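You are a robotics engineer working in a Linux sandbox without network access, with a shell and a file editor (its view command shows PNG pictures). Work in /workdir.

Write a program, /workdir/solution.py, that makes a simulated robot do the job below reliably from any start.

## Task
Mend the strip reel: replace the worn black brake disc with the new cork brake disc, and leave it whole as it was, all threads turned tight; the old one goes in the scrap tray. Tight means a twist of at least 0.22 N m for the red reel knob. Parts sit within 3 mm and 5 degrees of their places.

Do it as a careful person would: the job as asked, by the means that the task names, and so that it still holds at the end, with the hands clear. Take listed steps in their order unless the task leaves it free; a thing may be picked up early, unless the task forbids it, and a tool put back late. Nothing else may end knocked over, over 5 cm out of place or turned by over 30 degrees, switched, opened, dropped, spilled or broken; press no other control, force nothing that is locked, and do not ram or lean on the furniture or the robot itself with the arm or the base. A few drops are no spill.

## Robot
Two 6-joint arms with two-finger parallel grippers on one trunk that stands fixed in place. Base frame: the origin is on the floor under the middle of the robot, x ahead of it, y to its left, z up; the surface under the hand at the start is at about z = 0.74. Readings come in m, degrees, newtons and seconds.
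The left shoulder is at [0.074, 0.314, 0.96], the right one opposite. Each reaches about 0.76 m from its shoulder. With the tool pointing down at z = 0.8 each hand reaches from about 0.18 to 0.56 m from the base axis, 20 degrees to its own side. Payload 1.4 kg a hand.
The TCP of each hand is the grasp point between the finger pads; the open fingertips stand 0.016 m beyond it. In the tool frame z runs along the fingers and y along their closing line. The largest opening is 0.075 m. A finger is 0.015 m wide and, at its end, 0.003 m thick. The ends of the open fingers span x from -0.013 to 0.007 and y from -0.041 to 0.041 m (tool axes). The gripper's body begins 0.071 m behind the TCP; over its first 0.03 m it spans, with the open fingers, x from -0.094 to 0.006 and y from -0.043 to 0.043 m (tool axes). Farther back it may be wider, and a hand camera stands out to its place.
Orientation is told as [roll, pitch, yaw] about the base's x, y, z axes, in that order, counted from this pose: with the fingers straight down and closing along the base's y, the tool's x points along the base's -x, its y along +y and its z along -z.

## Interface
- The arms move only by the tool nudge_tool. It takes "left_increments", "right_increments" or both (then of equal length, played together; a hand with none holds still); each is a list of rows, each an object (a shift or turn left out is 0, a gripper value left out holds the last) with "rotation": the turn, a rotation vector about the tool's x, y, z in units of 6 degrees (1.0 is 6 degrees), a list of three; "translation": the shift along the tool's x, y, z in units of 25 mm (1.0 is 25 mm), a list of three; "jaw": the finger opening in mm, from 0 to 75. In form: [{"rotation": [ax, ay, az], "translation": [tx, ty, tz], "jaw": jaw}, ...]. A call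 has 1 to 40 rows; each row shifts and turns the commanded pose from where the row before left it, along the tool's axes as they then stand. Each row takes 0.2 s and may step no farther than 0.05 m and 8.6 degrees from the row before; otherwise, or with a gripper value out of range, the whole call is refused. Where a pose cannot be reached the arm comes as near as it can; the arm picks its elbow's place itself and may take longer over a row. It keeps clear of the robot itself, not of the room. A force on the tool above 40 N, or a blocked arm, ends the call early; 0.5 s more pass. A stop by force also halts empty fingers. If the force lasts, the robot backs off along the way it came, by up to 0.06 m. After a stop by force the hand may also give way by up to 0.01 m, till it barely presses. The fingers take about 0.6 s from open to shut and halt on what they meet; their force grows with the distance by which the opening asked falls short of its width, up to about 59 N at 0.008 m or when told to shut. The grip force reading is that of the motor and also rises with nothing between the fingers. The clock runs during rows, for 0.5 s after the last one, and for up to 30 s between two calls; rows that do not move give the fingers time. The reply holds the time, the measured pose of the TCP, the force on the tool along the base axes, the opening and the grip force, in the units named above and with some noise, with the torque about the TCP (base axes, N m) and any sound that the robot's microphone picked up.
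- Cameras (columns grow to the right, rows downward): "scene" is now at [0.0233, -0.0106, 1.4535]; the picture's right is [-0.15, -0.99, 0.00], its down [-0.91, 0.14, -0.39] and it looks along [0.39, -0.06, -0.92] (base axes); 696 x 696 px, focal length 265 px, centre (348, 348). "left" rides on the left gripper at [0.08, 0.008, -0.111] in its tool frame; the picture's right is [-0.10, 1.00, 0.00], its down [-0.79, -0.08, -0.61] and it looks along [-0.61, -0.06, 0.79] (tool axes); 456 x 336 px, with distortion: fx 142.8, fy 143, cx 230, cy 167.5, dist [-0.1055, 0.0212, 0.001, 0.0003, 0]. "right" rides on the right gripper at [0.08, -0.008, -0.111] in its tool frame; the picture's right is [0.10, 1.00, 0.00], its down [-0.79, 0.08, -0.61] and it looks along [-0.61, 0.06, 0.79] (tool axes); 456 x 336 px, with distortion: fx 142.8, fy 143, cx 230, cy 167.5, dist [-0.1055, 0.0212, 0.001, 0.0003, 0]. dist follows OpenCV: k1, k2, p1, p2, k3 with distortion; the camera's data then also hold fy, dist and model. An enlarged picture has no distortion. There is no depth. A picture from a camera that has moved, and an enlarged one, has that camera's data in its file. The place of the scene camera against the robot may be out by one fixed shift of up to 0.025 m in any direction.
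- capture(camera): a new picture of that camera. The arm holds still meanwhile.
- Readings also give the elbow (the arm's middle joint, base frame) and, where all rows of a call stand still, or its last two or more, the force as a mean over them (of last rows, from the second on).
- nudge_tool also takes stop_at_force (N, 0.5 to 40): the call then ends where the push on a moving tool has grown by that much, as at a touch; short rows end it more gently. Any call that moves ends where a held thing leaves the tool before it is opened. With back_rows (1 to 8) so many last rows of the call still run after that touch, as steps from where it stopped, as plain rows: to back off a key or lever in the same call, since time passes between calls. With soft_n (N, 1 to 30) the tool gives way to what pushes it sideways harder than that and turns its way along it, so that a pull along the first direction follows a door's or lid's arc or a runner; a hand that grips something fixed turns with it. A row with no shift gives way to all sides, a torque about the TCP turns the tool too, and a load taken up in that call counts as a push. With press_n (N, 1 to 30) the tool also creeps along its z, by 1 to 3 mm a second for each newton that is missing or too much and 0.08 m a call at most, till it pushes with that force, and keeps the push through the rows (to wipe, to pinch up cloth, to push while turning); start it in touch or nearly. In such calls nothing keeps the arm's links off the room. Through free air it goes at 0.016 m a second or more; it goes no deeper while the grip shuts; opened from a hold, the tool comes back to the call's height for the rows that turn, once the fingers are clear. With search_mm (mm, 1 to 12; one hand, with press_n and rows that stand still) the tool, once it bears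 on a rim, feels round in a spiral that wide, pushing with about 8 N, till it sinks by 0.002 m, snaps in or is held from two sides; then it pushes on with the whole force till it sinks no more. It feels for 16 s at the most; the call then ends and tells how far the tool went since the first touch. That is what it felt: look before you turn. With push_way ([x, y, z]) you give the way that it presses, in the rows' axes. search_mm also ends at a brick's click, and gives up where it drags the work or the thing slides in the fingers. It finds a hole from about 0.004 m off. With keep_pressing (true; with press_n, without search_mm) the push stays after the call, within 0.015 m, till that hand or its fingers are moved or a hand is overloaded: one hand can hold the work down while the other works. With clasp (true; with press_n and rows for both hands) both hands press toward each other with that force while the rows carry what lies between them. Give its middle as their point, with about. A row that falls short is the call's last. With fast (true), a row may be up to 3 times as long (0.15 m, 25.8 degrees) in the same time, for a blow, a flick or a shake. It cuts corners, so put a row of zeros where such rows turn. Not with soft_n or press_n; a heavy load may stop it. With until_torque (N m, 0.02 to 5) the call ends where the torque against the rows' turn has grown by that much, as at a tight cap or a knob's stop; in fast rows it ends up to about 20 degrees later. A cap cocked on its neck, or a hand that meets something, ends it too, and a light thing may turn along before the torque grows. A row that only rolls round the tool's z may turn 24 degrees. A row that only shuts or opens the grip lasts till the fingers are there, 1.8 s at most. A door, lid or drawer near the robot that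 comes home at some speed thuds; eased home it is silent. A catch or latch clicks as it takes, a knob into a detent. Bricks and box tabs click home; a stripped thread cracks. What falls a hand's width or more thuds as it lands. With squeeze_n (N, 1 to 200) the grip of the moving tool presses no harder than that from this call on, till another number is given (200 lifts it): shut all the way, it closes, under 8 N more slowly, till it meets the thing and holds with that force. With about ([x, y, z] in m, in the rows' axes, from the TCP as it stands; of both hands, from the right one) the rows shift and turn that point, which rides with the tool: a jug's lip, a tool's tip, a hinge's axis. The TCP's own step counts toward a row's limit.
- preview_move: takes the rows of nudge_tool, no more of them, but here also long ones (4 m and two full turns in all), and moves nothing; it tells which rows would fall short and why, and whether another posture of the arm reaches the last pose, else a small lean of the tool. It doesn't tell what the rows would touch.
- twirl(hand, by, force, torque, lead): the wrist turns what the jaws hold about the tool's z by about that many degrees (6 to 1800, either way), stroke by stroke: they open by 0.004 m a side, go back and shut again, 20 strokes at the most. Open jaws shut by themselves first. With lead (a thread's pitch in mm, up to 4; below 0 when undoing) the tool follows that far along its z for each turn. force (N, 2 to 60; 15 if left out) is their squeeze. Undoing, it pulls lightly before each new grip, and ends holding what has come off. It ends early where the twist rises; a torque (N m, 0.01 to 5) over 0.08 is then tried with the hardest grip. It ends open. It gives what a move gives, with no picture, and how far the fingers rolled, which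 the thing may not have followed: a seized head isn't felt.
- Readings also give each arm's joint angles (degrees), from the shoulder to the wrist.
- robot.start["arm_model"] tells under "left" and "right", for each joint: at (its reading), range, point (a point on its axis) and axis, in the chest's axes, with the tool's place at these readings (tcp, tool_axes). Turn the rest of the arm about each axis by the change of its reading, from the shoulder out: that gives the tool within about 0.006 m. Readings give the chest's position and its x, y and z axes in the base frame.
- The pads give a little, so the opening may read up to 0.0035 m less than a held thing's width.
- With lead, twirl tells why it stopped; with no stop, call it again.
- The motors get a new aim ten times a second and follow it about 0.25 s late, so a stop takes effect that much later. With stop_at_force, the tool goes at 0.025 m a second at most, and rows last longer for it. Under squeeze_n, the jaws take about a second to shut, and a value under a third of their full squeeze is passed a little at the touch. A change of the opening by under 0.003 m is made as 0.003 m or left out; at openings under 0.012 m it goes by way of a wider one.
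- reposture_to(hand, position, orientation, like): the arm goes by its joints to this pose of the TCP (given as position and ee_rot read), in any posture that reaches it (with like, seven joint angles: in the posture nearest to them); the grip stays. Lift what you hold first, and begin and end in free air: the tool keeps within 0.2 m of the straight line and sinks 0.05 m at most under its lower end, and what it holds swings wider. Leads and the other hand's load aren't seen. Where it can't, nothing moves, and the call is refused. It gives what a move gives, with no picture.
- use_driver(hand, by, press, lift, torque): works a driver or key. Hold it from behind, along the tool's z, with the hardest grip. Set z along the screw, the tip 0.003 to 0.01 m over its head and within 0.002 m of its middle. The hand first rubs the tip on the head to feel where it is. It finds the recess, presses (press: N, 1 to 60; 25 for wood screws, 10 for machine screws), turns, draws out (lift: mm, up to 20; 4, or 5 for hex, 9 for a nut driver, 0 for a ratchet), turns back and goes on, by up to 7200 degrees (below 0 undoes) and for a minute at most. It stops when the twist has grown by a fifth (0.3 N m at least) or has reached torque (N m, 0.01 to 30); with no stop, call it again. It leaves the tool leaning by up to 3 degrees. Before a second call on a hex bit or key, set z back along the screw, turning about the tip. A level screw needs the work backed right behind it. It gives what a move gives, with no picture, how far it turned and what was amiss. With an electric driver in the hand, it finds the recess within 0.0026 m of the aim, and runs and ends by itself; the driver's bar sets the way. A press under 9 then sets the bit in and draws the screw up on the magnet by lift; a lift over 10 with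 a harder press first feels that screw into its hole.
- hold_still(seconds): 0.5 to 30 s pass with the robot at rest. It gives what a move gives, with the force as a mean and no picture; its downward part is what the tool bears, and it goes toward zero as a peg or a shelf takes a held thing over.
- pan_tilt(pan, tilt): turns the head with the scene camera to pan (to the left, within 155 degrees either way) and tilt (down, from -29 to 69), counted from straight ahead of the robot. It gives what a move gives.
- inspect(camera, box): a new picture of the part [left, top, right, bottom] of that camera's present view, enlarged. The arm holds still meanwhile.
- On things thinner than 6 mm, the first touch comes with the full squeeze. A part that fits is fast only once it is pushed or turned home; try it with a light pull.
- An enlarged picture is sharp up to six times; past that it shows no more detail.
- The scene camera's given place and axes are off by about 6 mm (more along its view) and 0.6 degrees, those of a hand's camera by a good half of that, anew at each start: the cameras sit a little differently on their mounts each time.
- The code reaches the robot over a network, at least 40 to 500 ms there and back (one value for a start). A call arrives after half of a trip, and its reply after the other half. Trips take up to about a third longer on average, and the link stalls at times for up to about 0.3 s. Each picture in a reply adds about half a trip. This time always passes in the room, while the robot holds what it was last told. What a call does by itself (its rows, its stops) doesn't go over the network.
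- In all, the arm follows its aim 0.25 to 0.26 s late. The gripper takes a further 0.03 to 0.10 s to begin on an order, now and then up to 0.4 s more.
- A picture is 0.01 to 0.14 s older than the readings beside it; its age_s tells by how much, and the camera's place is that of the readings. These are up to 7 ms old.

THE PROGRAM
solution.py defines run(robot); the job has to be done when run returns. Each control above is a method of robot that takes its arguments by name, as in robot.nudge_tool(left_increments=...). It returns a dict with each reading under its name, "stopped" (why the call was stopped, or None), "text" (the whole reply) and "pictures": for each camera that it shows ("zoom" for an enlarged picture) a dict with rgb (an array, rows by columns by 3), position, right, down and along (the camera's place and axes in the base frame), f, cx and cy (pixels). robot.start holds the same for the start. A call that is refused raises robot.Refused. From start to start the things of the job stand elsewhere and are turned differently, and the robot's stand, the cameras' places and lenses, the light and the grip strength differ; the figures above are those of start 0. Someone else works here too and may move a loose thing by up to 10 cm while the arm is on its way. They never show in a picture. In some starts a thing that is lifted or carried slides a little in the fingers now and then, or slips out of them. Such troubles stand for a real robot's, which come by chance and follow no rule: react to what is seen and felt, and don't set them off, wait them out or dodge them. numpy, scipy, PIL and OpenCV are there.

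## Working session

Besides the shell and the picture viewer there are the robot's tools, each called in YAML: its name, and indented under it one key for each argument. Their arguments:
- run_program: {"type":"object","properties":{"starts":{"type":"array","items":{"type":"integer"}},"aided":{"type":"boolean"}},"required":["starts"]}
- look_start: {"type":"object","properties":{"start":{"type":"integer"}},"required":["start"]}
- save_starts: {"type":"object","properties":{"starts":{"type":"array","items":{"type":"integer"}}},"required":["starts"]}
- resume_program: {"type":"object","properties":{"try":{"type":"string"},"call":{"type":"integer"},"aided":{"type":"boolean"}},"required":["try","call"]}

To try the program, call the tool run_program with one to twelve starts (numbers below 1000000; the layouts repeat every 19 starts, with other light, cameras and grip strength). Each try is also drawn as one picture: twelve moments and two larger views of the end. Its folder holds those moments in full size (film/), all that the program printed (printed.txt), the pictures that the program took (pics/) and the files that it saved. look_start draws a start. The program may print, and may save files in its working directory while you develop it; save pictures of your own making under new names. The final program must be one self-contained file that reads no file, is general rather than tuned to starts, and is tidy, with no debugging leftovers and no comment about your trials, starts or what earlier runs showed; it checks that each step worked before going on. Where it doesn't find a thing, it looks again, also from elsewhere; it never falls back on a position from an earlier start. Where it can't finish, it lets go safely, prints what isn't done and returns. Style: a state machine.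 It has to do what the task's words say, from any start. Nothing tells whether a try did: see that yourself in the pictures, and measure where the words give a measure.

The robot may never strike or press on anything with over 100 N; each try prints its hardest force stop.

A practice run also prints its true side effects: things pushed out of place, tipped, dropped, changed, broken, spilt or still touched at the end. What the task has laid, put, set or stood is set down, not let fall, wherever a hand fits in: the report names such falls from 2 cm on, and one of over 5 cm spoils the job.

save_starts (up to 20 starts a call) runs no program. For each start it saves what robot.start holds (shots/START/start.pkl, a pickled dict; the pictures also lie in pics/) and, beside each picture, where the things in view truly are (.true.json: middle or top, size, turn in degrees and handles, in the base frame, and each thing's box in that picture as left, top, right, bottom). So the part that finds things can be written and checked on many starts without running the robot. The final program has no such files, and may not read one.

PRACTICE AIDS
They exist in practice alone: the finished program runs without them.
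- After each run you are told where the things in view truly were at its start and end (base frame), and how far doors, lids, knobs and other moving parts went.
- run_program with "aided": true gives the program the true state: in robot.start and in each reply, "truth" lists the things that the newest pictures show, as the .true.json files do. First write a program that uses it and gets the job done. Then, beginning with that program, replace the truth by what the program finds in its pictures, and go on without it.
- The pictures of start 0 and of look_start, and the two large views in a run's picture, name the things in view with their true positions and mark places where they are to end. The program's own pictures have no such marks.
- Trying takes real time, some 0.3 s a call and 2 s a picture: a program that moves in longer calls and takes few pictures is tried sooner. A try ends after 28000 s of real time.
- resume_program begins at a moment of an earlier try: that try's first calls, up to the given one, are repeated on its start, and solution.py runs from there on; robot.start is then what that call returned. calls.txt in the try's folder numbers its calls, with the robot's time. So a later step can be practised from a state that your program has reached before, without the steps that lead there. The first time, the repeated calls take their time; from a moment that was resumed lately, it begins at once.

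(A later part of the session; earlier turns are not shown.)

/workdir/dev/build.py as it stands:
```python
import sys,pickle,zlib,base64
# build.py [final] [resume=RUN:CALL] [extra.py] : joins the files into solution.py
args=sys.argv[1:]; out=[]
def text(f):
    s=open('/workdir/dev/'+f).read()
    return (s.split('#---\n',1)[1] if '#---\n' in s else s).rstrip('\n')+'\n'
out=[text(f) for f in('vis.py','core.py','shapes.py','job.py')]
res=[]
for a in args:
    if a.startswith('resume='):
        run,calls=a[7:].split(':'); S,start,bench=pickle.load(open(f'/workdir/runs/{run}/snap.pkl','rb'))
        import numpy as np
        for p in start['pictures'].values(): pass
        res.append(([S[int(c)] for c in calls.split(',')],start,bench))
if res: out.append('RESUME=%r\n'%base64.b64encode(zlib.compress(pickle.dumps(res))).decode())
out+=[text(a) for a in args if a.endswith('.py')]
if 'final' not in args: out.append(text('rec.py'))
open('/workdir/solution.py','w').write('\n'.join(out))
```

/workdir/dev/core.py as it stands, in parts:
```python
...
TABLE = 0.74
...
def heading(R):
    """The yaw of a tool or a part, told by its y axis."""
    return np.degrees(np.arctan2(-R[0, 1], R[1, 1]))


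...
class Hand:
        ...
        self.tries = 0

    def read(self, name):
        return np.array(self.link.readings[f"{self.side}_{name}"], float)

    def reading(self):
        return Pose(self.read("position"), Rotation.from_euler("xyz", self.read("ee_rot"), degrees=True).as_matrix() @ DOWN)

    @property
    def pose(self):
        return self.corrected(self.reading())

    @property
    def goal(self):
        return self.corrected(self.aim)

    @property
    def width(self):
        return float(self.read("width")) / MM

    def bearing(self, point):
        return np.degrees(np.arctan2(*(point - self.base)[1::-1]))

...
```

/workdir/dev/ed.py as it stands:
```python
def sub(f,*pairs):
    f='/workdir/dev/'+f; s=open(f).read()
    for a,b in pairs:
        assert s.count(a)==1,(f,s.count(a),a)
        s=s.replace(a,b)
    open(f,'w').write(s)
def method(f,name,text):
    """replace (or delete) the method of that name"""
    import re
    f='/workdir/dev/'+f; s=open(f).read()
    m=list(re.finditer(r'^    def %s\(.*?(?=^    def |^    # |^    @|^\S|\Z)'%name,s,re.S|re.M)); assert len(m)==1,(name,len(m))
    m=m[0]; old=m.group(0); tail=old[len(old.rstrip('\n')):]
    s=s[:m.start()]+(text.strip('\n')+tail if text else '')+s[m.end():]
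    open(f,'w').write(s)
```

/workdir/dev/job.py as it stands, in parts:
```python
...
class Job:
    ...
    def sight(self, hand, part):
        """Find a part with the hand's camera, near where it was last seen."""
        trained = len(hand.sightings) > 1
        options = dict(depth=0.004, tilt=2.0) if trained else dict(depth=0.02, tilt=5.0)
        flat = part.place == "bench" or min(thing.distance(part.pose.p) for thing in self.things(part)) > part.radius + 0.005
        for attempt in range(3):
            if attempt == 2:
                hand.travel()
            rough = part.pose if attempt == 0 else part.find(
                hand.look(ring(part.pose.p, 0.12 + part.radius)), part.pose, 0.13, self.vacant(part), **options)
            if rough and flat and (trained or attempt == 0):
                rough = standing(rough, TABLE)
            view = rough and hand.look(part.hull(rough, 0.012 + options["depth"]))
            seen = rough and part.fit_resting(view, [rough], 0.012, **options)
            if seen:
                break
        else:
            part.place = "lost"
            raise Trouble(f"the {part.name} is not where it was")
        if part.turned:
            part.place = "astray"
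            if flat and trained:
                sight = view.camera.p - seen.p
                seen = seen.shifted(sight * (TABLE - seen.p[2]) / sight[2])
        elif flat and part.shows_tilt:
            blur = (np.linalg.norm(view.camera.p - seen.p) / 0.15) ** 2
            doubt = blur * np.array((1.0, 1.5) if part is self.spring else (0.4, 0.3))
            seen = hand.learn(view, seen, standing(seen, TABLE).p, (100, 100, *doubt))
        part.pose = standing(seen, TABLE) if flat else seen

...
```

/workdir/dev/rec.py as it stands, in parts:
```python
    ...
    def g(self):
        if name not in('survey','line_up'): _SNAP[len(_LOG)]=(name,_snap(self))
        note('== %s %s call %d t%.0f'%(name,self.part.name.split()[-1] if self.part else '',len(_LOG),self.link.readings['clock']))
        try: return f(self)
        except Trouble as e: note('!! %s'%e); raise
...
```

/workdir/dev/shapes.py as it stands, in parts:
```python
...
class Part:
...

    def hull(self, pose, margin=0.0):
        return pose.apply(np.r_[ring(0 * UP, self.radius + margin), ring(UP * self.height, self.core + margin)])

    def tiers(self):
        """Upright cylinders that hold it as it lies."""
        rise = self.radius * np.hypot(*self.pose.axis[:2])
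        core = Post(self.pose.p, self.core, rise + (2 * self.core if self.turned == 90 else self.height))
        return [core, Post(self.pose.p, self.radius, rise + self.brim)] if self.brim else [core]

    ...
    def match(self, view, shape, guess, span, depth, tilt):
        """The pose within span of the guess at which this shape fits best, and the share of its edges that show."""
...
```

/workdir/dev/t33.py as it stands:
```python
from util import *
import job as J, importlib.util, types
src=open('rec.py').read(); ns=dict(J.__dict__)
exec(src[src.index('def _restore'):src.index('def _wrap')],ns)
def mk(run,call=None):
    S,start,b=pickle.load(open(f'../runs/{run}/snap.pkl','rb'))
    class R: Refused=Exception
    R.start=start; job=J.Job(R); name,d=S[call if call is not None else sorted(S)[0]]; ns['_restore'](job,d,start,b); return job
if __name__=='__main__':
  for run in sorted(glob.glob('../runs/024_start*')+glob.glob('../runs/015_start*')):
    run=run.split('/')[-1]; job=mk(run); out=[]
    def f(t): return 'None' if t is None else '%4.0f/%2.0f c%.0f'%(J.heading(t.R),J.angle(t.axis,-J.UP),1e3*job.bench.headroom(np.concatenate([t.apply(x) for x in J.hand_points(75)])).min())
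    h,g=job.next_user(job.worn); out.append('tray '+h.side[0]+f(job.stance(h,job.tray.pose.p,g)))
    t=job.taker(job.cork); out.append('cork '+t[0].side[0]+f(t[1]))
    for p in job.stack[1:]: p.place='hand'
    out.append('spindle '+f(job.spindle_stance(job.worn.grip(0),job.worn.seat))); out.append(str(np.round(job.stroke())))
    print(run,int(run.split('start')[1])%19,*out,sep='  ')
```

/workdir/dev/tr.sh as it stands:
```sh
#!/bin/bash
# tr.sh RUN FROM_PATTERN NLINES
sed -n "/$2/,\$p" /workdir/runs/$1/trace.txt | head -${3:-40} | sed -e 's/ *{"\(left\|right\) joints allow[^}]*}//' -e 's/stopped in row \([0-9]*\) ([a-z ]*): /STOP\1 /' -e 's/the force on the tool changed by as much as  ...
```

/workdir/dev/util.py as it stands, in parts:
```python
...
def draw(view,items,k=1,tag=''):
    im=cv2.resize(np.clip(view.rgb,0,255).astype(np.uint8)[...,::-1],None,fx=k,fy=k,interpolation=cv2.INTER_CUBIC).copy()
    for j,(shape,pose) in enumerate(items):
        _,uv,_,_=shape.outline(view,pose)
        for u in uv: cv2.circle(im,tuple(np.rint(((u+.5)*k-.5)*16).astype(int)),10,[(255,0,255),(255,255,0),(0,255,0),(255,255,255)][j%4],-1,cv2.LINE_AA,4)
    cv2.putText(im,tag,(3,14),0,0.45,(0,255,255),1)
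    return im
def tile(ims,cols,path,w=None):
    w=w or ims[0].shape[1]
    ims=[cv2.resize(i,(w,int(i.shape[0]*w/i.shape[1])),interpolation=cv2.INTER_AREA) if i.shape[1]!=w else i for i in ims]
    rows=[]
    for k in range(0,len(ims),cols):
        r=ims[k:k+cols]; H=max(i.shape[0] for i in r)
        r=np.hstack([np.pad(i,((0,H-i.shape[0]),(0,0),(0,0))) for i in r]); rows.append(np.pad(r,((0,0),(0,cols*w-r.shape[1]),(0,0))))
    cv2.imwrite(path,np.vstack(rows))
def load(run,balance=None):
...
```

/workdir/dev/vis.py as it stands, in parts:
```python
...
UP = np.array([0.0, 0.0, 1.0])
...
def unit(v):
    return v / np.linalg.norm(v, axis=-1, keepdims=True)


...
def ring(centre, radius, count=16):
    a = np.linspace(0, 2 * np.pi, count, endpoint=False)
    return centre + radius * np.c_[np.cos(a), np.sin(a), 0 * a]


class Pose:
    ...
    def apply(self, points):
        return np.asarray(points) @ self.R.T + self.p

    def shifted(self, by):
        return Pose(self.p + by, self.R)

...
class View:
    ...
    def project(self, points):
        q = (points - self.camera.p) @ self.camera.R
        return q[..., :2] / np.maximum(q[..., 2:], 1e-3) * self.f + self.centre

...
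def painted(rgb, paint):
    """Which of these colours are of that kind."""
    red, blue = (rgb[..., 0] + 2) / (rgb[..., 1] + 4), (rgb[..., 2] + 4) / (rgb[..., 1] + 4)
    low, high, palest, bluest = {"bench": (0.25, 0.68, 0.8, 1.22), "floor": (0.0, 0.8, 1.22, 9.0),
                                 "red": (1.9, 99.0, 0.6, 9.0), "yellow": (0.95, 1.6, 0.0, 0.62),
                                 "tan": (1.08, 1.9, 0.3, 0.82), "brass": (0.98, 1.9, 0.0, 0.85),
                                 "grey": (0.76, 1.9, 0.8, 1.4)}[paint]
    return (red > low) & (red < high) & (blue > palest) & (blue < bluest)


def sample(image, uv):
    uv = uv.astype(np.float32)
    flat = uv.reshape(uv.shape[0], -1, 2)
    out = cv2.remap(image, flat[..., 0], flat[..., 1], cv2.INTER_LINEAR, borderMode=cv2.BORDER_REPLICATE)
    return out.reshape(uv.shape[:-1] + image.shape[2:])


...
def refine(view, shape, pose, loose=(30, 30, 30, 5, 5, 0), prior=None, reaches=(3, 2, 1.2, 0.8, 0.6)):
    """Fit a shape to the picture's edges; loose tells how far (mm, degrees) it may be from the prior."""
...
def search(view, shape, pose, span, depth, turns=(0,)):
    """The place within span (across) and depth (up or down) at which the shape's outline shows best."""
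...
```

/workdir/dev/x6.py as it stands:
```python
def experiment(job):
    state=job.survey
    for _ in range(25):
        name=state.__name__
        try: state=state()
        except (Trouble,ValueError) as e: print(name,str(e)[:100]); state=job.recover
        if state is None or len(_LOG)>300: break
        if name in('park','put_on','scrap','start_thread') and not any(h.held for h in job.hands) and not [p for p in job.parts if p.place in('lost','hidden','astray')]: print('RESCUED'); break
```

```bash
cd /workdir/dev; sed -e 's/stopped in row \([0-9]*\) ([a-z ]*): /STOP\1 /' -e 's/  */ /g' ../runs/038_start3/trace.txt | cut -c1-140 | head -70
```

```text
== seek disc call 0 t444
 #1 t445 l n3 p [297.6 48.6 906.3] yaw -46.5 F [0.0, -0.2, 0.4] Tz 0.02 w 75.0 0.1 
 fit v1 disc [250.5 21.8 737.7] d [-0.6 7.7 -2.3] tilt [-0. -0.] yaw 36 TURNED 90 
== pick_up disc call 3 t445
 #4 t455 l n31 p [219. 500.7 979.6] yaw 29.9 F [0.5, 1.2, 0.0] Tz 0.0 w 75.0 0.1 
 #5 t460 r n23 p [ 377.8 -115.1 909.5] yaw 30.1 F [1.2, -0.4, -0.3] Tz 0.0 w 75.0 0.0 
 #6 t461 r n4 p [ 378.1 -116.2 842.8] yaw 30.0 F [-0.1, 0.4, 0.4] Tz -0.01 w 75.0 0.1 
 tips right True [ 5.8 -0.5 -1.7]
 #8 t466 r n22 p [250.3 21.8 884.9] yaw -53.7 F [0.3, 1.6, -0.4] Tz -0.02 w 71.9 0.1 
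 fit v3 disc NONE TURNED 90 
 fit v4 disc [260.6 22.6 730.7] d [-6.4 7.3 -6.9] tilt [-0. -0.] yaw 31 TURNED 90 
 fit v5 disc [260.3 23.4 729.8] d [-0.3 0.8 -0.9] tilt [-0. -0.] yaw 32 TURNED 90 
 #12 t479 r n4 p [261.8 24. 815.5] yaw -53.9 F [-1.0, -0.4, 0.2] Tz -0.04 w 71.9 0.1 
 fit v6 disc [259.1 22.4 735.3] d [-1.2 -1. -4.7] tilt [-0. -0.] yaw 32 TURNED 90 
 #14 t484 r n2 p [259.3 23.4 806. ] yaw -53.6 F [-0.1, -0.5, -0.4] Tz 0.0 w 71.9 0.0 
 #15 t485 r n2 p [258. 21.7 804.6] yaw -53.6 F [0.2, 0.6, 0.3] Tz 0.0 w 71.9 0.0 
 #16 t486 r n2 p [259.1 22.6 805.9] yaw -53.6 F [-0.4, 0.1, -0.1] Tz 0.0 w 71.9 0.0 
 #17 t488 r n8 {'stop_at_force': 6} p [258.4 22.5 776.1] yaw -53.6 F [0.6, -1.6, 0.5] Tz 0.01 w 71.9 0.0 
 fit v7 disc [257.8 23. 737.6] d [-1.4 0.7 -2.4] tilt [-0. -0.] yaw 32 TURNED 90 
 #19 t496 r n2 {'squeeze_n': 30} p [258.9 22.3 775.7] yaw -53.7 F [0.2, 0.2, -0.3] Tz -0.02 w 10.8 31.7 
 #20 t500 r n15 p [258.9 22.5 886.4] yaw -53.6 F [0.6, 0.0, -0.4] Tz 0.02 w 10.8 32.2 
== park disc call 20 t500
 #21 t505 r n19 p [367.6 -64.9 889.2] yaw 33.9 F [-0.4, -1.2, 0.2] Tz -0.02 w 10.8 31.2 
 #22 t506 r n5 p [367.4 -64.2 812.1] yaw 33.9 F [-0.9, 0.2, 1.6] Tz 0.0 w 0.0 0.6 STOP5 the held thing left the tool; the commanded pose is 
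!! the right hand was stopped on its way: STOP5 the held thing left the tool; the commanded pose is now the measured one
== recover disc call 22 t506
 #23 t507 r n2 p [367.2 -64.3 812. ] yaw 33.9 F [0.2, -0.1, 0.2] Tz -0.03 w 74.8 0.0 
== seek disc call 23 t507
 #24 t515 r n34 p [ 220.1 -498.8 979.6] yaw -30.2 F [0.6, -0.2, 0.3] Tz -0.01 w 74.8 0.0 
 #25 t521 l n28 p [367.3 -66.5 907.7] yaw 30.0 F [-2.6, 2.1, -1.1] Tz 0.03 w 75.0 0.0 
 fit v9 disc [391.5 -47.6 737.7] d [-10. -5.8 -2.3] tilt [ 0. -0.] yaw -52 TURNED 90 
== stand_up disc call 27 t521
 #28 t528 l n16 p [386. -39.6 886.6] yaw -51.7 F [0.8, -1.8, 0.4] Tz -0.06 w 71.9 0.0 
 fit v10 disc [391.5 -50.7 740.2] d [-0. -3.1 0.2] tilt [ 0. -0.] yaw -52 TURNED 90 
 #30 t531 l n5 p [384.8 -43.1 812.1] yaw -51.9 F [-0.9, -0.2, -0.4] Tz 0.0 w 71.9 0.1 
 fit v11 disc NONE TURNED 90 
 fit v12 disc NONE TURNED 90 
 fit v12 disc NONE TURNED 90 
 fit v12 disc [393. -53.9 739.8] d [-22.8 22.8 -0.2] tilt [-0. 0.] yaw -45 TURNED 90 
 fit v13 disc NONE TURNED 90 
 #34 t538 l n5 p [386.7 -43. 885.8] yaw -51.9 F [-0.6, 0.1, -1.6] Tz 0.03 w 71.9 0.1 
 fit v14 disc NONE TURNED 90 
!! the worn black brake disc is not where it was
== recover disc call 35 t538
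== seek disc call 35 t538
 #36 t542 l n17 p [391.6 -50.9 908.1] yaw 43.2 F [-1.4, 1.5, 0.2] Tz -0.01 w 75.0 0.1 
 fit v16 disc [390.4 -47.8 739. ] d [-5.3 -4.9 -1. ] tilt [-0. 0.] yaw -52 TURNED 90 
== stand_up disc call 38 t542
 #39 t549 l n17 p [384.7 -39.4 886.8] yaw -51.5 F [0.1, -1.8, 1.0] Tz -0.01 w 71.9 0.0 
 fit v17 disc [391.2 -50.8 740.4] d [ 0.8 -3. 0.4] tilt [ 0. -0.] yaw -52 TURNED 90 
 #41 t552 l n5 p [385.1 -45.2 812. ] yaw -51.8 F [0.5, -0.3, -0.1] Tz 0.0 w 71.9 0.0 
 fit v18 disc NONE TURNED 90 
 fit v19 disc NONE TURNED 90 
 fit v19 disc NONE TURNED 90 
 fit v19 disc NONE TURNED 90 
 fit v19 disc NONE TURNED 90 
 #44 t559 l n5 p [387.1 -44.3 885.2] yaw -51.8 F [-0.3, -0.6, -1.1] Tz 0.03 w 71.9 0.1 
 fit v20 disc NONE TURNED 90 
!! the worn black brake disc is not where it was
== recover disc call 45 t559
== seek disc call 45 t559
 #46 t564 l n17 p [389.3 -51.4 908.6] yaw 43.5 F [2.3, -1.9, 1.2] Tz -0.01 w 75.0 0.0 
 fit v22 disc [385.9 -51.7 752.8] d [-9.6 -8.7 12.8] tilt [-0. 0.] yaw -52 TURNED 90 
== stand_up disc call 48 t564
 #49 t570 l n17 p [380.4 -43.9 887.4] yaw -51.9 F [1.4, -1.3, 0.4] Tz 0.01 w 71.9 0.0 
 fit v23 disc [391.3 -50.9 740.3] d [5.4 0.8 0.3] tilt [ 0. -0.] yaw -52 TURNED 90 
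 #51 t573 l n5 p [387.4 -43. 812.7] yaw -51.9 F [-0.7, 0.4, 1.0] Tz -0.05 w 71.9 0.0 
 fit v24 disc NONE TURNED 90 
 fit v25 disc NONE TURNED 90 
 fit v25 disc NONE TURNED 90 
```

```bash
cd /workdir/dev; cat > t36.py <<'E'
from t33 import *
log,V=load('038_start3'); job=mk('038_start3',27); d=job.worn; ims=[]
for i in(3,10,11,18):
    v=V[i]; g=J.Pose(*v.fits[0][2])
    pose=J.search(v,d.lying,g,0.012,0.004,np.arange(-90,90,7.5))
    p,m=J.refine(v,d.lying,pose,(20,20,8,0,0,5),J.Pose(g.p,pose.R)); print(i,(p.p*1e3).round(),J.heading(p.R),m,d.match(v,d.lying,g,0.012,0.004,0)[1])
    ims.append(draw(v,[(d.lying,p)],1,str(i)))
tile(ims,4,'../v/a.png',330)
E
python3 t36.py
```

```text
3 [259.  25. 739.] 34.96612435852772 0.42 0.42
10 [391. -51. 740.] -52.00675119812307 0.9487179487179487 0.9487179487179487
11 [390. -51. 742.] -51.854075351941866 0.9285714285714286 0.0
18 [390. -51. 742.] -51.84708185895839 0.9285714285714286 0.0
```

View /workdir/v/a.png

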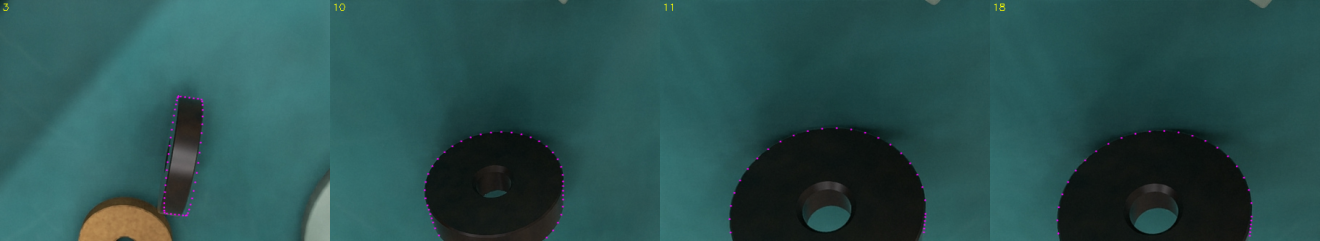

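```bash
cd /workdir/dev; python3 - <<'E'
from ed import *
sub('shapes.py',('''    def hull(self, pose, margin=0.0):
        return pose.apply(np.r_[ring(0 * UP, self.radius + margin), ring(UP * self.height, self.core + margin)])
''','''    @property
    def top(self):
        return 2 * self.core if self.turned == 90 else self.height

    def hull(self, pose, margin=0.0):
        return pose.apply(np.r_[ring(0 * UP, self.radius + margin), ring(UP * self.top, self.core + margin)])
'''),
('rise + (2 * self.core if self.turned == 90 else self.height))','rise + self.top)'))
E
python3 build.py resume=037_start3:227 x6.py
```

```text
(no output)
```

resume_program:
  try: "037_start3"
  call: 227

```text
start 3: the program ran to its end; ended at 600 s after 70 calls; force stops 0; side effects: none; picture: runs/039_start3/film.png
truly, at the start (base frame, m): new cork brake disc middle [0.279, -0.042, 0.745], turned -158.0 degrees; brass coil reel middle [0.377, 0.08, 0.799], turned -90.0 degrees; black star keeper middle [0.377, 0.08, 0.806], turned -90.0 degrees; yellow brake spring middle [0.377, 0.08, 0.828], turned -90.0 degrees; red reel knob middle [0.377, 0.08, 0.848], turned -90.0 degrees; scrap tray top [0.3, -0.283, 0.744], turned -42.0 degrees; scrap tray middle [0.3, -0.283, 0.752], turned -42.0 degrees; strip reel leaflet middle [0.628, 0.046, 0.873], turned -81.0 degrees
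truly, at the end (base frame, m): new cork brake disc middle [0.279, -0.042, 0.745], turned -158.0 degrees; brass coil reel middle [0.372, 0.262, 0.752], turned -62.0 degrees; black star keeper middle [0.461, 0.411, 0.752], turned 25.0 degrees; red reel knob middle [0.269, 0.174, 0.75], turned -12.0 degrees; worn black brake disc middle [0.379, -0.062, 0.767], turned 39.0 degrees; scrap tray top [0.3, -0.283, 0.744], turned -42.0 degrees; white plug middle [0.201, -0.592, 0.747], turned 0.0 degrees; yellow plug middle [0.285, -0.592, 0.747], turned 0.0 degrees; strip reel leaflet middle [0.628, 0.046, 0.873], turned -81.0 degrees; scrap tray middle [0.3, -0.283, 0.752], turned -42.0 degrees
stand_up the worn black brake disc is not where it was
stand_up the worn black brake disc is not where it was
stand_up the worn black brake disc is not where it was
stand_up the worn black brake disc is not where it was
calls 70 t 600 cpu 53
```

```bash
cd /workdir/dev; ./tr.sh 039_start3 '== stand_up' 22 130; cat > t36.py <<'E'
from t33 import *
log,V=load('039_start3'); S=pickle.load(open('../runs/039_start3/snap.pkl','rb'))[0]; c=[k for k in S if S[k][0]=='stand_up'][0]; job=mk('039_start3',c); d=job.worn; ims=[]
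for i in [i for i,v in enumerate(V) if v.n>c and v.fits][:4]:
    v=V[i]; g=J.Pose(*v.fits[0][2])
    pose=J.search(v,d.lying,g,0.012,0.004,np.arange(-90,90,7.5))
    p,m=J.refine(v,d.lying,pose,(20,20,8,0,0,5),J.Pose(g.p,pose.R)); print(i,(p.p*1e3).round(),J.heading(p.R),m,d.match(v,d.lying,g,0.012,0.004,0)[1])
    uv=v.project(p.apply(J.ring(J.UP*1.7*d.core,0.3*d.core,8))); print(J.sample(v.rgb,uv[:,None])[:,0].round().tolist())
    ims.append(draw(v,[(d.lying,p)],1,str(i)))
tile(ims,4,'../v/a.png',330)
E
python3 t36.py
```

```text
== stand_up disc call 29 t515
 #30 t525 r n34 p [ 221.3 -500. 982. ] yaw -30.2 F [-0.4, 0.2, -0.3] Tz -0.01 w 72.6 0.1 
 #31 t532 l n27 p [372.4 -50.9 887.5] yaw -55.4 F [-1.5, 0.1, 0.3] Tz 0.01 w 71.9 0.2 
 fit v11 disc [376.8 -64.2 739.5] d [-0.7 -4.6 -0.5] tilt [-0. 0.] yaw 129 TURNED 90 
 #33 t534 l n5 p [372.5 -55.6 813. ] yaw -55.5 F [-0.7, 0.0, -0.5] Tz -0.03 w 71.9 0.1 
 fit v12 disc NONE TURNED 90 
 fit v13 disc NONE TURNED 90 
 fit v13 disc NONE TURNED 90 
 fit v13 disc NONE TURNED 90 
 #36 t539 l n5 p [374.3 -56.1 887.8] yaw -55.4 F [0.4, -0.5, -1.0] Tz -0.01 w 71.9 0.1 
 fit v14 disc NONE TURNED 90 
!! the worn black brake disc is not where it was
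== recover disc call 37 t539
== seek disc call 37 t539
 #38 t544 l n17 p [373.7 -64.1 904.4] yaw 41.1 F [-1.1, 0.0, 0.8] Tz 0.06 w 75.0 0.0 
 fit v16 disc [374.6 -63.4 739.2] d [-6.2 -7.6 -0.8] tilt [ 0. -0.] yaw -51 TURNED 90 
== stand_up disc call 40 t544
 #41 t550 l n17 p [370.3 -55.8 888.7] yaw -51.2 F [0.6, -1.7, 0.5] Tz -0.02 w 71.9 0.0 
 fit v17 disc [375.8 -65.6 740.1] d [ 1.1 -2.2 0.1] tilt [-0. 0.] yaw -51 TURNED 90 
 #43 t553 l n5 p [371.4 -57.8 815.8] yaw -51.1 F [-0.1, 0.5, -0.4] Tz 0.0 w 71.9 0.0 
 fit v18 disc NONE TURNED 90 
 fit v19 disc NONE TURNED 90 
11 [377. -64. 740.] 128.88532184145993 1.0 1.0
[[21.0, 26.0, 22.0], [19.0, 25.0, 20.0], [20.0, 23.0, 21.0], [36.0, 32.0, 29.0], [33.0, 29.0, 24.0], [38.0, 34.0, 29.0], [30.0, 29.0, 25.0], [19.0, 24.0, 22.0]]
12 [375. -66. 742.] 128.86465332286969 0.98 0.0
[[15.0, 22.0, 19.0], [17.0, 22.0, 20.0], [17.0, 20.0, 18.0], [18.0, 23.0, 21.0], [15.0, 22.0, 19.0], [16.0, 21.0, 19.0], [17.0, 23.0, 22.0], [16.0, 22.0, 20.0]]
13 [ 406. -155.  741.] -148.2461236824229 0.02 0.0
[[69.0, 138.0, 139.0], [72.0, 139.0, 139.0], [71.0, 138.0, 137.0], [72.0, 138.0, 137.0], [70.0, 135.0, 135.0], [69.0, 133.0, 133.0], [72.0, 138.0, 137.0], [71.0, 138.0, 139.0]]
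14 [379. -80. 738.] 75.78822933829193 0.4 0.4
[[37.0, 33.0, 30.0], [40.0, 36.0, 32.0], [41.0, 36.0, 31.0], [43.0, 69.0, 64.0], [59.0, 114.0, 112.0], [55.0, 112.0, 111.0], [51.0, 108.0, 105.0], [33.0, 40.0, 34.0]]
```

View /workdir/v/a.png

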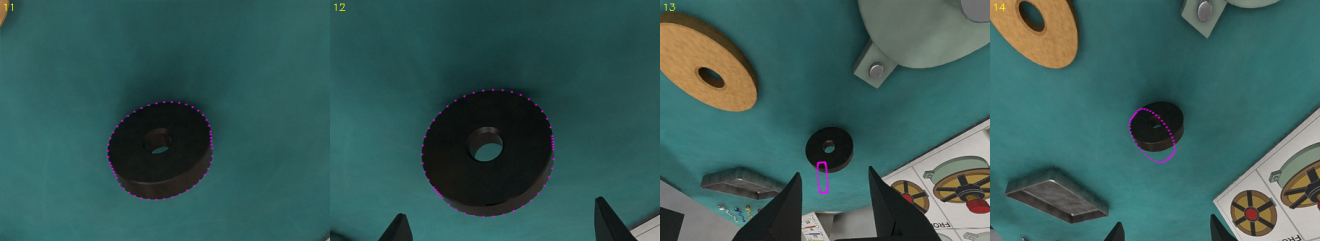

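```bash
cd /workdir/dev; python3 - <<'E'
from ed import *
sub('vis.py',('''"grey": (0.76, 1.9, 0.8, 1.4)}[paint]''','''"grey": (np.where(rgb[..., 1] < 35, 0.62, 0.76), 1.9, 0.8, 1.4)}[paint]'''))
E
python3 build.py resume=037_start3:227 x6.py
```

```text
(no output)
```

resume_program:
  try: "037_start3"
  call: 227

```text
start 3: the program ran to its end; ended at 591 s after 71 calls; force stops 0; side effects: none; picture: runs/040_start3/film.png
truly, at the start (base frame, m): new cork brake disc middle [0.279, -0.042, 0.745], turned -158.0 degrees; brass coil reel middle [0.377, 0.08, 0.799], turned -90.0 degrees; black star keeper middle [0.377, 0.08, 0.806], turned -90.0 degrees; yellow brake spring middle [0.377, 0.08, 0.828], turned -90.0 degrees; red reel knob middle [0.377, 0.08, 0.848], turned -90.0 degrees; scrap tray top [0.3, -0.283, 0.744], turned -42.0 degrees; scrap tray middle [0.3, -0.283, 0.752], turned -42.0 degrees; strip reel leaflet middle [0.628, 0.046, 0.873], turned -81.0 degrees
truly, at the end (base frame, m): new cork brake disc middle [0.279, -0.042, 0.745], turned -158.0 degrees; brass coil reel middle [0.372, 0.262, 0.752], turned -62.0 degrees; black star keeper middle [0.461, 0.411, 0.752], turned 25.0 degrees; yellow brake spring middle [0.313, 0.381, 0.75], turned -36.0 degrees; red reel knob middle [0.269, 0.174, 0.75], turned -12.0 degrees; worn black brake disc middle [0.368, -0.053, 0.745], turned -96.0 degrees; scrap tray top [0.3, -0.283, 0.744], turned -42.0 degrees; scrap tray middle [0.3, -0.283, 0.752], turned -42.0 degrees; white plug middle [0.201, -0.592, 0.747], turned 0.0 degrees; yellow plug middle [0.285, -0.592, 0.747], turned 0.0 degrees; strip reel leaflet middle [0.628, 0.046, 0.873], turned -81.0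 degrees
stand_up the worn black brake disc lies a little way off
stand_up the worn black brake disc lies a little way off
stand_up the worn black brake disc lies a little way off
RESCUED
calls 71 t 590 cpu 33
```

```bash
cd /workdir/dev; python3 - <<'E'
from ed import *
sub('job.py',('''                sight = view.camera.p - seen.p
                seen = seen.shifted(sight * (TABLE - seen.p[2]) / sight[2])
''','''                ray = unit(view.camera.p - seen.p)
                seen = seen.shifted(ray * ray[2] * (TABLE - seen.p[2]))
'''))
E
python3 build.py; cp job.py old/job_040.py; cp core.py old/core_040.py; cp shapes.py old/shapes_040.py; cp vis.py old/vis_040.py
```

```text
(no output)
```

run_program:
  starts: [77,78,79,80,81,82,83,84,85,86]

```text
start 77: the program ran to its end; ended at 861 s after 438 calls; force stops 0; side effects: none; picture: runs/041_start77/film.png
truly, at the start (base frame, m): new cork brake disc middle [0.473, -0.183, 0.745], turned -26.0 degrees; brass coil reel middle [0.427, 0.13, 0.799], turned -90.0 degrees; black star keeper middle [0.427, 0.13, 0.806], turned -90.0 degrees; yellow brake spring middle [0.427, 0.13, 0.828], turned -90.0 degrees; red reel knob middle [0.427, 0.13, 0.848], turned -90.0 degrees; scrap tray top [0.311, -0.014, 0.744], turned 46.0 degrees; scrap tray middle [0.311, -0.014, 0.752], turned 46.0 degrees; strip reel leaflet middle [0.638, 0.166, 0.873], turned -97.0 degrees
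truly, at the end (base frame, m): new cork brake disc middle [0.428, 0.129, 0.781], turned 73.0 degrees; brass coil reel middle [0.428, 0.13, 0.799], turned -94.0 degrees; black star keeper middle [0.427, 0.131, 0.806], turned -90.0 degrees; yellow brake spring middle [0.428, 0.13, 0.828], turned -94.0 degrees; red reel knob middle [0.427, 0.13, 0.848], turned 119.0 degrees; worn black brake disc middle [0.31, -0.012, 0.749], turned -120.0 degrees; scrap tray top [0.311, -0.014, 0.744], turned 46.0 degrees; white plug middle [0.251, -0.542, 0.747], turned 0.0 degrees; yellow plug middle [0.335, -0.542, 0.747], turned 0.0 degrees
Done: the cork disc is in, the knob is tight and the worn disc lies in the tray.
calls 438 t 861 cpu 26

start 78: the program ran to its end; ended at 900 s after 449 calls; force stops 0; side effects: none; picture: runs/041_start78/film.png
truly, at the start (base frame, m): new cork brake disc middle [0.251, -0.21, 0.745], turned 169.0 degrees; brass coil reel middle [0.377, 0.18, 0.799], turned -90.0 degrees; black star keeper middle [0.377, 0.18, 0.806], turned -90.0 degrees; yellow brake spring middle [0.377, 0.18, 0.828], turned -90.0 degrees; red reel knob middle [0.377, 0.18, 0.848], turned -90.0 degrees; scrap tray top [0.313, 0.005, 0.744], turned -14.0 degrees; scrap tray middle [0.313, 0.005, 0.752], turned -14.0 degrees; strip reel leaflet middle [0.624, 0.152, 0.873], turned -77.0 degrees
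truly, at the end (base frame, m): new cork brake disc middle [0.378, 0.18, 0.781], turned 152.0 degrees; brass coil reel middle [0.378, 0.18, 0.799], turned -89.0 degrees; black star keeper middle [0.378, 0.18, 0.806], turned -89.0 degrees; yellow brake spring middle [0.378, 0.18, 0.828], turned -88.0 degrees; red reel knob middle [0.377, 0.18, 0.848], turned 84.0 degrees; worn black brake disc middle [0.314, 0.008, 0.749], turned -119.0 degrees; scrap tray top [0.313, 0.005, 0.744], turned -14.0 degrees; white plug middle [0.201, -0.492, 0.747], turned 0.0 degrees; yellow plug middle [0.285, -0.492, 0.747], turned 0.0 degrees
pick_up: the new cork brake disc lies a little way off
Done: the cork disc is in, the knob is tight and the worn disc lies in the tray.
calls 449 t 900 cpu 30

start 79: the program ran to its end; ended at 940 s after 435 calls; force stops 0; side effects: none; picture: runs/041_start79/film.png
truly, at the start (base frame, m): new cork brake disc middle [0.279, -0.042, 0.745], turned -158.0 degrees; brass coil reel middle [0.377, 0.08, 0.799], turned -90.0 degrees; black star keeper middle [0.377, 0.08, 0.806], turned -90.0 degrees; yellow brake spring middle [0.377, 0.08, 0.828], turned -90.0 degrees; red reel knob middle [0.377, 0.08, 0.848], turned -90.0 degrees; scrap tray top [0.3, -0.283, 0.744], turned -42.0 degrees; scrap tray middle [0.3, -0.283, 0.752], turned -42.0 degrees; strip reel leaflet middle [0.628, 0.046, 0.873], turned -81.0 degrees
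truly, at the end (base frame, m): new cork brake disc middle [0.377, 0.08, 0.781], turned -141.0 degrees; brass coil reel middle [0.378, 0.08, 0.799], turned -91.0 degrees; black star keeper middle [0.378, 0.08, 0.806], turned -90.0 degrees; yellow brake spring middle [0.378, 0.08, 0.828], turned -94.0 degrees; red reel knob middle [0.377, 0.08, 0.848], turned 94.0 degrees; worn black brake disc middle [0.297, -0.284, 0.749], turned 120.0 degrees; scrap tray top [0.3, -0.283, 0.744], turned -42.0 degrees; white plug middle [0.201, -0.592, 0.747], turned 0.0 degrees; yellow plug middle [0.285, -0.592, 0.747], turned 0.0 degrees; scrap tray middle [0.3, -0.283, 0.752], turned -42.0 degrees
pick_up: the worn black brake disc lies a little way off
Done: the cork disc is in, the knob is tight and the worn disc lies in the tray.
calls 435 t 940 cpu 35

start 80: the program ran to its end; ended at 889 s after 445 calls; force stops 0; side effects: none; picture: runs/041_start80/film.png
truly, at the start (base frame, m): new cork brake disc middle [0.363, -0.282, 0.745], turned 38.0 degrees; brass coil reel middle [0.427, 0.08, 0.799], turned -90.0 degrees; black star keeper middle [0.427, 0.08, 0.806], turned -90.0 degrees; yellow brake spring middle [0.427, 0.08, 0.828], turned -90.0 degrees; red reel knob middle [0.427, 0.08, 0.848], turned -90.0 degrees; scrap tray top [0.375, -0.067, 0.744], turned 84.0 degrees; scrap tray middle [0.375, -0.067, 0.752], turned 84.0 degrees
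truly, at the end (base frame, m): new cork brake disc middle [0.426, 0.08, 0.781], turned 115.0 degrees; brass coil reel middle [0.426, 0.08, 0.799], turned -98.0 degrees; black star keeper middle [0.427, 0.081, 0.806], turned -90.0 degrees; yellow brake spring middle [0.427, 0.08, 0.828], turned -95.0 degrees; red reel knob middle [0.427, 0.08, 0.848], turned 95.0 degrees; worn black brake disc middle [0.373, -0.067, 0.749], turned 161.0 degrees; scrap tray top [0.375, -0.067, 0.744], turned 84.0 degrees; white plug middle [0.251, -0.592, 0.747], turned 1.0 degrees; yellow plug middle [0.335, -0.592, 0.747], turned 1.0 degrees
Done: the cork disc is in, the knob is tight and the worn disc lies in the tray.
calls 445 t 889 cpu 26

start 81: the program ran to its end; ended at 920 s after 442 calls; force stops 0; side effects: none; picture: runs/041_start81/film.png
truly, at the start (base frame, m): new cork brake disc middle [0.252, -0.082, 0.745], turned -161.0 degrees; brass coil reel middle [0.429, -0.104, 0.799], turned -135.0 degrees; black star keeper middle [0.429, -0.104, 0.806], turned -135.0 degrees; yellow brake spring middle [0.429, -0.104, 0.828], turned -135.0 degrees; red reel knob middle [0.429, -0.104, 0.848], turned -135.0 degrees; scrap tray top [0.302, -0.276, 0.744], turned -48.0 degrees; scrap tray middle [0.302, -0.276, 0.752], turned -48.0 degrees; strip reel leaflet middle [0.653, -0.322, 0.873], turned -132.0 degrees
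truly, at the end (base frame, m): new cork brake disc middle [0.429, -0.105, 0.781], turned 168.0 degrees; brass coil reel middle [0.429, -0.104, 0.799], turned 171.0 degrees; black star keeper middle [0.428, -0.104, 0.806], turned -15.0 degrees; yellow brake spring middle [0.429, -0.105, 0.828], turned -113.0 degrees; red reel knob middle [0.429, -0.104, 0.848], turned 45.0 degrees; worn black brake disc middle [0.299, -0.268, 0.749], turned -152.0 degrees; scrap tray top [0.302, -0.276, 0.744], turned -48.0 degrees; scrap tray middle [0.302, -0.276, 0.752], turned -48.0 degrees; yellow plug middle [-0.111, -0.514, 0.747], turned -44.0 degrees
take_off: the right hand was stopped on its way: stopped in row 6 (right hand): the held thing left the tool; the commanded pose is now the measured one
pick_up: the right hand was stopped on its way: stopped in row 8 (right hand): the held thing left the tool; the commanded pose is now the measured one
Done: the cork disc is in, the knob is tight and the worn disc lies in the tray.
calls 442 t 920 cpu 28

start 82: the program ran to its end; ended at 902 s after 448 calls; force stops 0; side effects: none; picture: runs/041_start82/film.png
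truly, at the start (base frame, m): new cork brake disc middle [0.379, -0.168, 0.745], turned 100.0 degrees; brass coil reel middle [0.427, 0.13, 0.799], turned -90.0 degrees; black star keeper middle [0.427, 0.13, 0.806], turned -90.0 degrees; yellow brake spring middle [0.427, 0.13, 0.828], turned -90.0 degrees; red reel knob middle [0.427, 0.13, 0.848], turned -90.0 degrees; scrap tray top [0.291, 0.014, 0.744], turned 9.0 degrees; scrap tray middle [0.291, 0.014, 0.752], turned 9.0 degrees; strip reel leaflet middle [0.701, 0.19, 0.873], turned -93.0 degrees
truly, at the end (base frame, m): new cork brake disc middle [0.427, 0.131, 0.781], turned -125.0 degrees; brass coil reel middle [0.428, 0.13, 0.799], turned -92.0 degrees; black star keeper middle [0.428, 0.13, 0.806], turned -90.0 degrees; yellow brake spring middle [0.427, 0.13, 0.828], turned -93.0 degrees; red reel knob middle [0.427, 0.13, 0.848], turned 103.0 degrees; worn black brake disc middle [0.292, 0.018, 0.749], turned -119.0 degrees; scrap tray top [0.291, 0.014, 0.744], turned 9.0 degrees; white plug middle [0.251, -0.542, 0.747], turned 0.0 degrees; yellow plug middle [0.335, -0.542, 0.747], turned 0.0 degrees
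pick_up: the new cork brake disc lies a little way off
pick_up: the new cork brake disc lies a little way off
Done: the cork disc is in, the knob is tight and the worn disc lies in the tray.
calls 448 t 902 cpu 29

start 83: the program ran to its end; ended at 861 s after 411 calls; force stops 0; side effects: none; picture: runs/041_start83/film.png
truly, at the start (base frame, m): new cork brake disc middle [0.341, 0.068, 0.745], turned 25.0 degrees; brass coil reel middle [0.427, 0.23, 0.799], turned -90.0 degrees; black star keeper middle [0.427, 0.23, 0.806], turned -90.0 degrees; red reel knob middle [0.427, 0.23, 0.848], turned -90.0 degrees; scrap tray top [0.325, -0.104, 0.744], turned -135.0 degrees; yellow plug middle [0.335, -0.442, 0.747], turned 1.0 degrees; scrap tray middle [0.325, -0.104, 0.752], turned -135.0 degrees; white plug middle [0.251, -0.442, 0.747], turned 1.0 degrees; strip reel leaflet middle [0.678, 0.181, 0.873], turned -85.0 degrees
truly, at the end (base frame, m): new cork brake disc middle [0.427, 0.23, 0.781], turned 54.0 degrees; brass coil reel middle [0.428, 0.23, 0.799], turned -79.0 degrees; black star keeper middle [0.427, 0.229, 0.806], turned -90.0 degrees; yellow brake spring middle [0.427, 0.23, 0.828], turned -82.0 degrees; red reel knob middle [0.427, 0.23, 0.848], turned 95.0 degrees; worn black brake disc middle [0.327, -0.103, 0.749], turned 147.0 degrees; scrap tray top [0.325, -0.104, 0.744], turned -135.0 degrees; white plug middle [0.251, -0.442, 0.747], turned 1.0 degrees; yellow plug middle [0.335, -0.442, 0.747], turned 1.0 degrees
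take_off: the left hand was stopped on its way: stopped in row 8 (left hand): the held thing left the tool; the commanded pose is now the measured one
Done: the cork disc is in, the knob is tight and the worn disc lies in the tray.
calls 411 t 861 cpu 24

start 84: the program ran to its end; ended at 789 s after 384 calls; force stops 0; side effects: none; picture: runs/041_start84/film.png
truly, at the start (base frame, m): new cork brake disc middle [0.377, 0.041, 0.745], turned -113.0 degrees; brass coil reel middle [0.377, 0.18, 0.799], turned -90.0 degrees; black star keeper middle [0.377, 0.18, 0.806], turned -90.0 degrees; red reel knob middle [0.377, 0.18, 0.848], turned -90.0 degrees; scrap tray top [0.342, -0.108, 0.744], turned 110.0 degrees; scrap tray middle [0.342, -0.108, 0.752], turned 110.0 degrees; yellow plug middle [0.285, -0.492, 0.747], turned 1.0 degrees; strip reel leaflet middle [0.648, 0.224, 0.873], turned -105.0 degrees
truly, at the end (base frame, m): new cork brake disc middle [0.377, 0.18, 0.781], turned -95.0 degrees; brass coil reel middle [0.378, 0.18, 0.799], turned -89.0 degrees; black star keeper middle [0.378, 0.18, 0.806], turned -91.0 degrees; yellow brake spring middle [0.377, 0.18, 0.828], turned -88.0 degrees; red reel knob middle [0.377, 0.18, 0.848], turned 18.0 degrees; worn black brake disc middle [0.345, -0.108, 0.749], turned 124.0 degrees; scrap tray top [0.342, -0.108, 0.744], turned 110.0 degrees; white plug middle [0.201, -0.492, 0.747], turned 1.0 degrees; yellow plug middle [0.285, -0.492, 0.747], turned 1.0 degrees
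Done: the cork disc is in, the knob is tight and the worn disc lies in the tray.
calls 384 t 789 cpu 24

start 85: the program ran to its end; ended at 869 s after 422 calls; force stops 0; side effects: none; picture: runs/041_start85/film.png
truly, at the start (base frame, m): new cork brake disc middle [0.358, -0.157, 0.745], turned -4.0 degrees; brass coil reel middle [0.377, 0.13, 0.799], turned -90.0 degrees; black star keeper middle [0.377, 0.13, 0.806], turned -90.0 degrees; yellow brake spring middle [0.377, 0.13, 0.828], turned -90.0 degrees; red reel knob middle [0.377, 0.13, 0.848], turned -90.0 degrees; scrap tray top [0.344, -0.035, 0.744], turned -27.0 degrees; scrap tray middle [0.344, -0.035, 0.752], turned -27.0 degrees; strip reel leaflet middle [0.605, 0.212, 0.873], turned -81.0 degrees
truly, at the end (base frame, m): new cork brake disc middle [0.378, 0.13, 0.781], turned -74.0 degrees; brass coil reel middle [0.378, 0.13, 0.799], turned -95.0 degrees; black star keeper middle [0.378, 0.13, 0.806], turned -90.0 degrees; yellow brake spring middle [0.378, 0.13, 0.828], turned -96.0 degrees; red reel knob middle [0.377, 0.13, 0.848], turned 99.0 degrees; worn black brake disc middle [0.337, -0.033, 0.749], turned -117.0 degrees; scrap tray top [0.344, -0.035, 0.744], turned -27.0 degrees; white plug middle [0.201, -0.542, 0.747], turned 0.0 degrees; yellow plug middle [0.285, -0.542, 0.747], turned 0.0 degrees
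pick_up: the new cork brake disc lies a little way off
Done: the cork disc is in, the knob is tight and the worn disc lies in the tray.
calls 422 t 869 cpu 30

start 86: the program ran to its end; ended at 840 s after 429 calls; force stops 0; side effects: none; picture: runs/041_start86/film.png
truly, at the start (base frame, m): new cork brake disc middle [0.502, -0.178, 0.745], turned 60.0 degrees; brass coil reel middle [0.477, 0.18, 0.799], turned -90.0 degrees; black star keeper middle [0.477, 0.18, 0.806], turned -90.0 degrees; yellow brake spring middle [0.477, 0.18, 0.828], turned -90.0 degrees; red reel knob middle [0.477, 0.18, 0.848], turned -90.0 degrees; scrap tray top [0.469, -0.007, 0.744], turned 2.0 degrees; scrap tray middle [0.469, -0.007, 0.752], turned 2.0 degrees
truly, at the end (base frame, m): new cork brake disc middle [0.477, 0.18, 0.781], turned 123.0 degrees; brass coil reel middle [0.476, 0.18, 0.799], turned -83.0 degrees; black star keeper middle [0.477, 0.181, 0.806], turned -89.0 degrees; yellow brake spring middle [0.477, 0.18, 0.828], turned -81.0 degrees; red reel knob middle [0.477, 0.18, 0.848], turned 93.0 degrees; worn black brake disc middle [0.466, -0.006, 0.749], turned 138.0 degrees; scrap tray top [0.469, -0.007, 0.744], turned 2.0 degrees; white plug middle [0.301, -0.492, 0.747], turned 0.0 degrees; yellow plug middle [0.385, -0.492, 0.747], turned 0.0 degrees
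pick_up: the new cork brake disc does not lie as it seemed to
Done: the cork disc is in, the knob is tight and the worn disc lies in the tray.
calls 429 t 840 cpu 26
```

```bash
cd /workdir/dev; python3 - <<'E'
import re,glob
for f in sorted(glob.glob('../runs/041_start*/trace.txt')):
    t=open(f).read(); i=t.rindex('== tighten'); seg=t[i:t.index('== check',i)]
    rows=re.findall(r'yaw (\S+) F \[(.*?)\] Tz (\S+) w (\S+) (\S+)',seg)
    print(f[8:19],t.count('== tighten'),[(round(float(y)),float(z)) for y,F,z,w,g in rows if float(g)>20][-9:])
E
for s in 78 82 85 86; do echo "-- $s"; grep -B7 -E '!! the new cork' ../runs/041_start$s/trace.txt | grep -E 'fit|!!|==' | cut -c1-110; done
```

```text
041_start77 1 [(62, 0.21), (60, 0.16), (58, 0.23), (57, 0.29), (54, 0.36), (52, 0.37), (51, 0.35), (49, 0.42), (49, 0.51)]
041_start78 1 [(63, 0.2), (62, 0.24), (60, 0.27), (58, 0.29), (56, 0.35), (55, 0.41), (53, 0.35), (51, 0.41), (49, 0.47)]
041_start79 1 [(51, 0.2), (49, 0.13), (47, 0.25), (46, 0.13), (44, 0.26), (42, 0.22), (40, 0.31), (38, 0.4), (37, 0.45)]
041_start80 1 [(56, 0.14), (54, 0.21), (53, 0.24), (52, 0.21), (50, 0.31), (48, 0.39), (46, 0.23), (44, 0.41), (42, 0.48)]
041_start81 1 [(119, -0.04), (118, 0.22), (116, 0.29), (114, 0.32), (113, 0.35), (111, 0.36), (109, 0.38), (108, 0.52)]
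041_start82 1 [(64, -0.05), (63, 0.1), (61, 0.2), (59, 0.29), (57, 0.31), (55, 0.31), (54, 0.28), (52, 0.38), (50, 0.43)]
041_start83 1 [(74, 0.13), (72, 0.23), (70, 0.25), (69, 0.21), (67, 0.28), (65, 0.31), (63, 0.36), (61, 0.38), (59, 0.44)]
041_start84 1 [(65, 0.15), (63, 0.24), (60, 0.25), (59, 0.27), (57, 0.37), (55, 0.38), (54, 0.32), (52, 0.46), (51, 0.47)]
041_start85 1 [(57, 0.11), (54, 0.21), (53, 0.22), (51, 0.28), (49, 0.34), (48, 0.34), (46, 0.33), (44, 0.47), (42, 0.49)]
041_start86 1 [(74, 0.0), (72, 0.26), (71, 0.19), (69, 0.17), (68, 0.26), (67, 0.33), (64, 0.33), (62, 0.49), (61, 0.47)]
-- 78
   fit v42 disc [437.2 -10.3 741.5] d [2.2 3.1 1.5] tilt [0.2 0.6] yaw -98  
   fit v43 disc NONE  
   fit v44 disc [510.3 -36.9 741.6] d [-1.3  3.   1.6] tilt [-0.4  1.1] yaw -98  
   fit v45 disc [510.2 -36.7 741.7] d [-0.1  0.2  1.7] tilt [-0.3  1.1] yaw -98  
!! the new cork brake disc lies a little way off
-- 82
   fit v41 disc [416.7   1.7 741.9] d [-0.6  1.   1.9] tilt [-0.1 -0.3] yaw 18  
== pick_up disc call 244 t469
   fit v42 disc [422.3 -15.  744.3] d [  6.3 -15.9   4.3] tilt [-0.3  0.8] yaw 18  
!! the new cork brake disc lies a little way off
== pick_up disc call 247 t483
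   fit v43 disc [420.7 -13.5 742.7] d [-1.5  1.4  2.7] tilt [-0.1  0.1] yaw 18  
   fit v44 disc NONE  
   fit v45 disc [495.8  15.7 741.6] d [-3.2  1.   1.6] tilt [-0.3  0.6] yaw 18  
   fit v46 disc [496.4  15.5 740.5] d [ 0.5 -0.2  0.5] tilt [-0.4  0.4] yaw 18  
!! the new cork brake disc lies a little way off
-- 85
   fit v36 disc [ 351.3 -158.7  740.3] d [-2.6 -8.6  0.3] tilt [ 1.1 -0.1] yaw -0  
   fit v37 disc NONE  
   fit v38 disc [ 271.1 -146.2  738.8] d [ 1.1 -0.  -1.2] tilt [ 0.7 -1.5] yaw -0  
   fit v39 disc [ 271.2 -146.8  740.1] d [ 0.1 -0.6  1.2] tilt [ 0.4 -0.2] yaw -0  
!! the new cork brake disc lies a little way off
-- 86
== pick_up disc call 210 t404
   fit v36 disc [ 500.4 -178.1  739.5] d [-6.4  3.6 -0.5] tilt [-0.4  0.2] yaw -23  
!! the new cork brake disc does not lie as it seemed to
```

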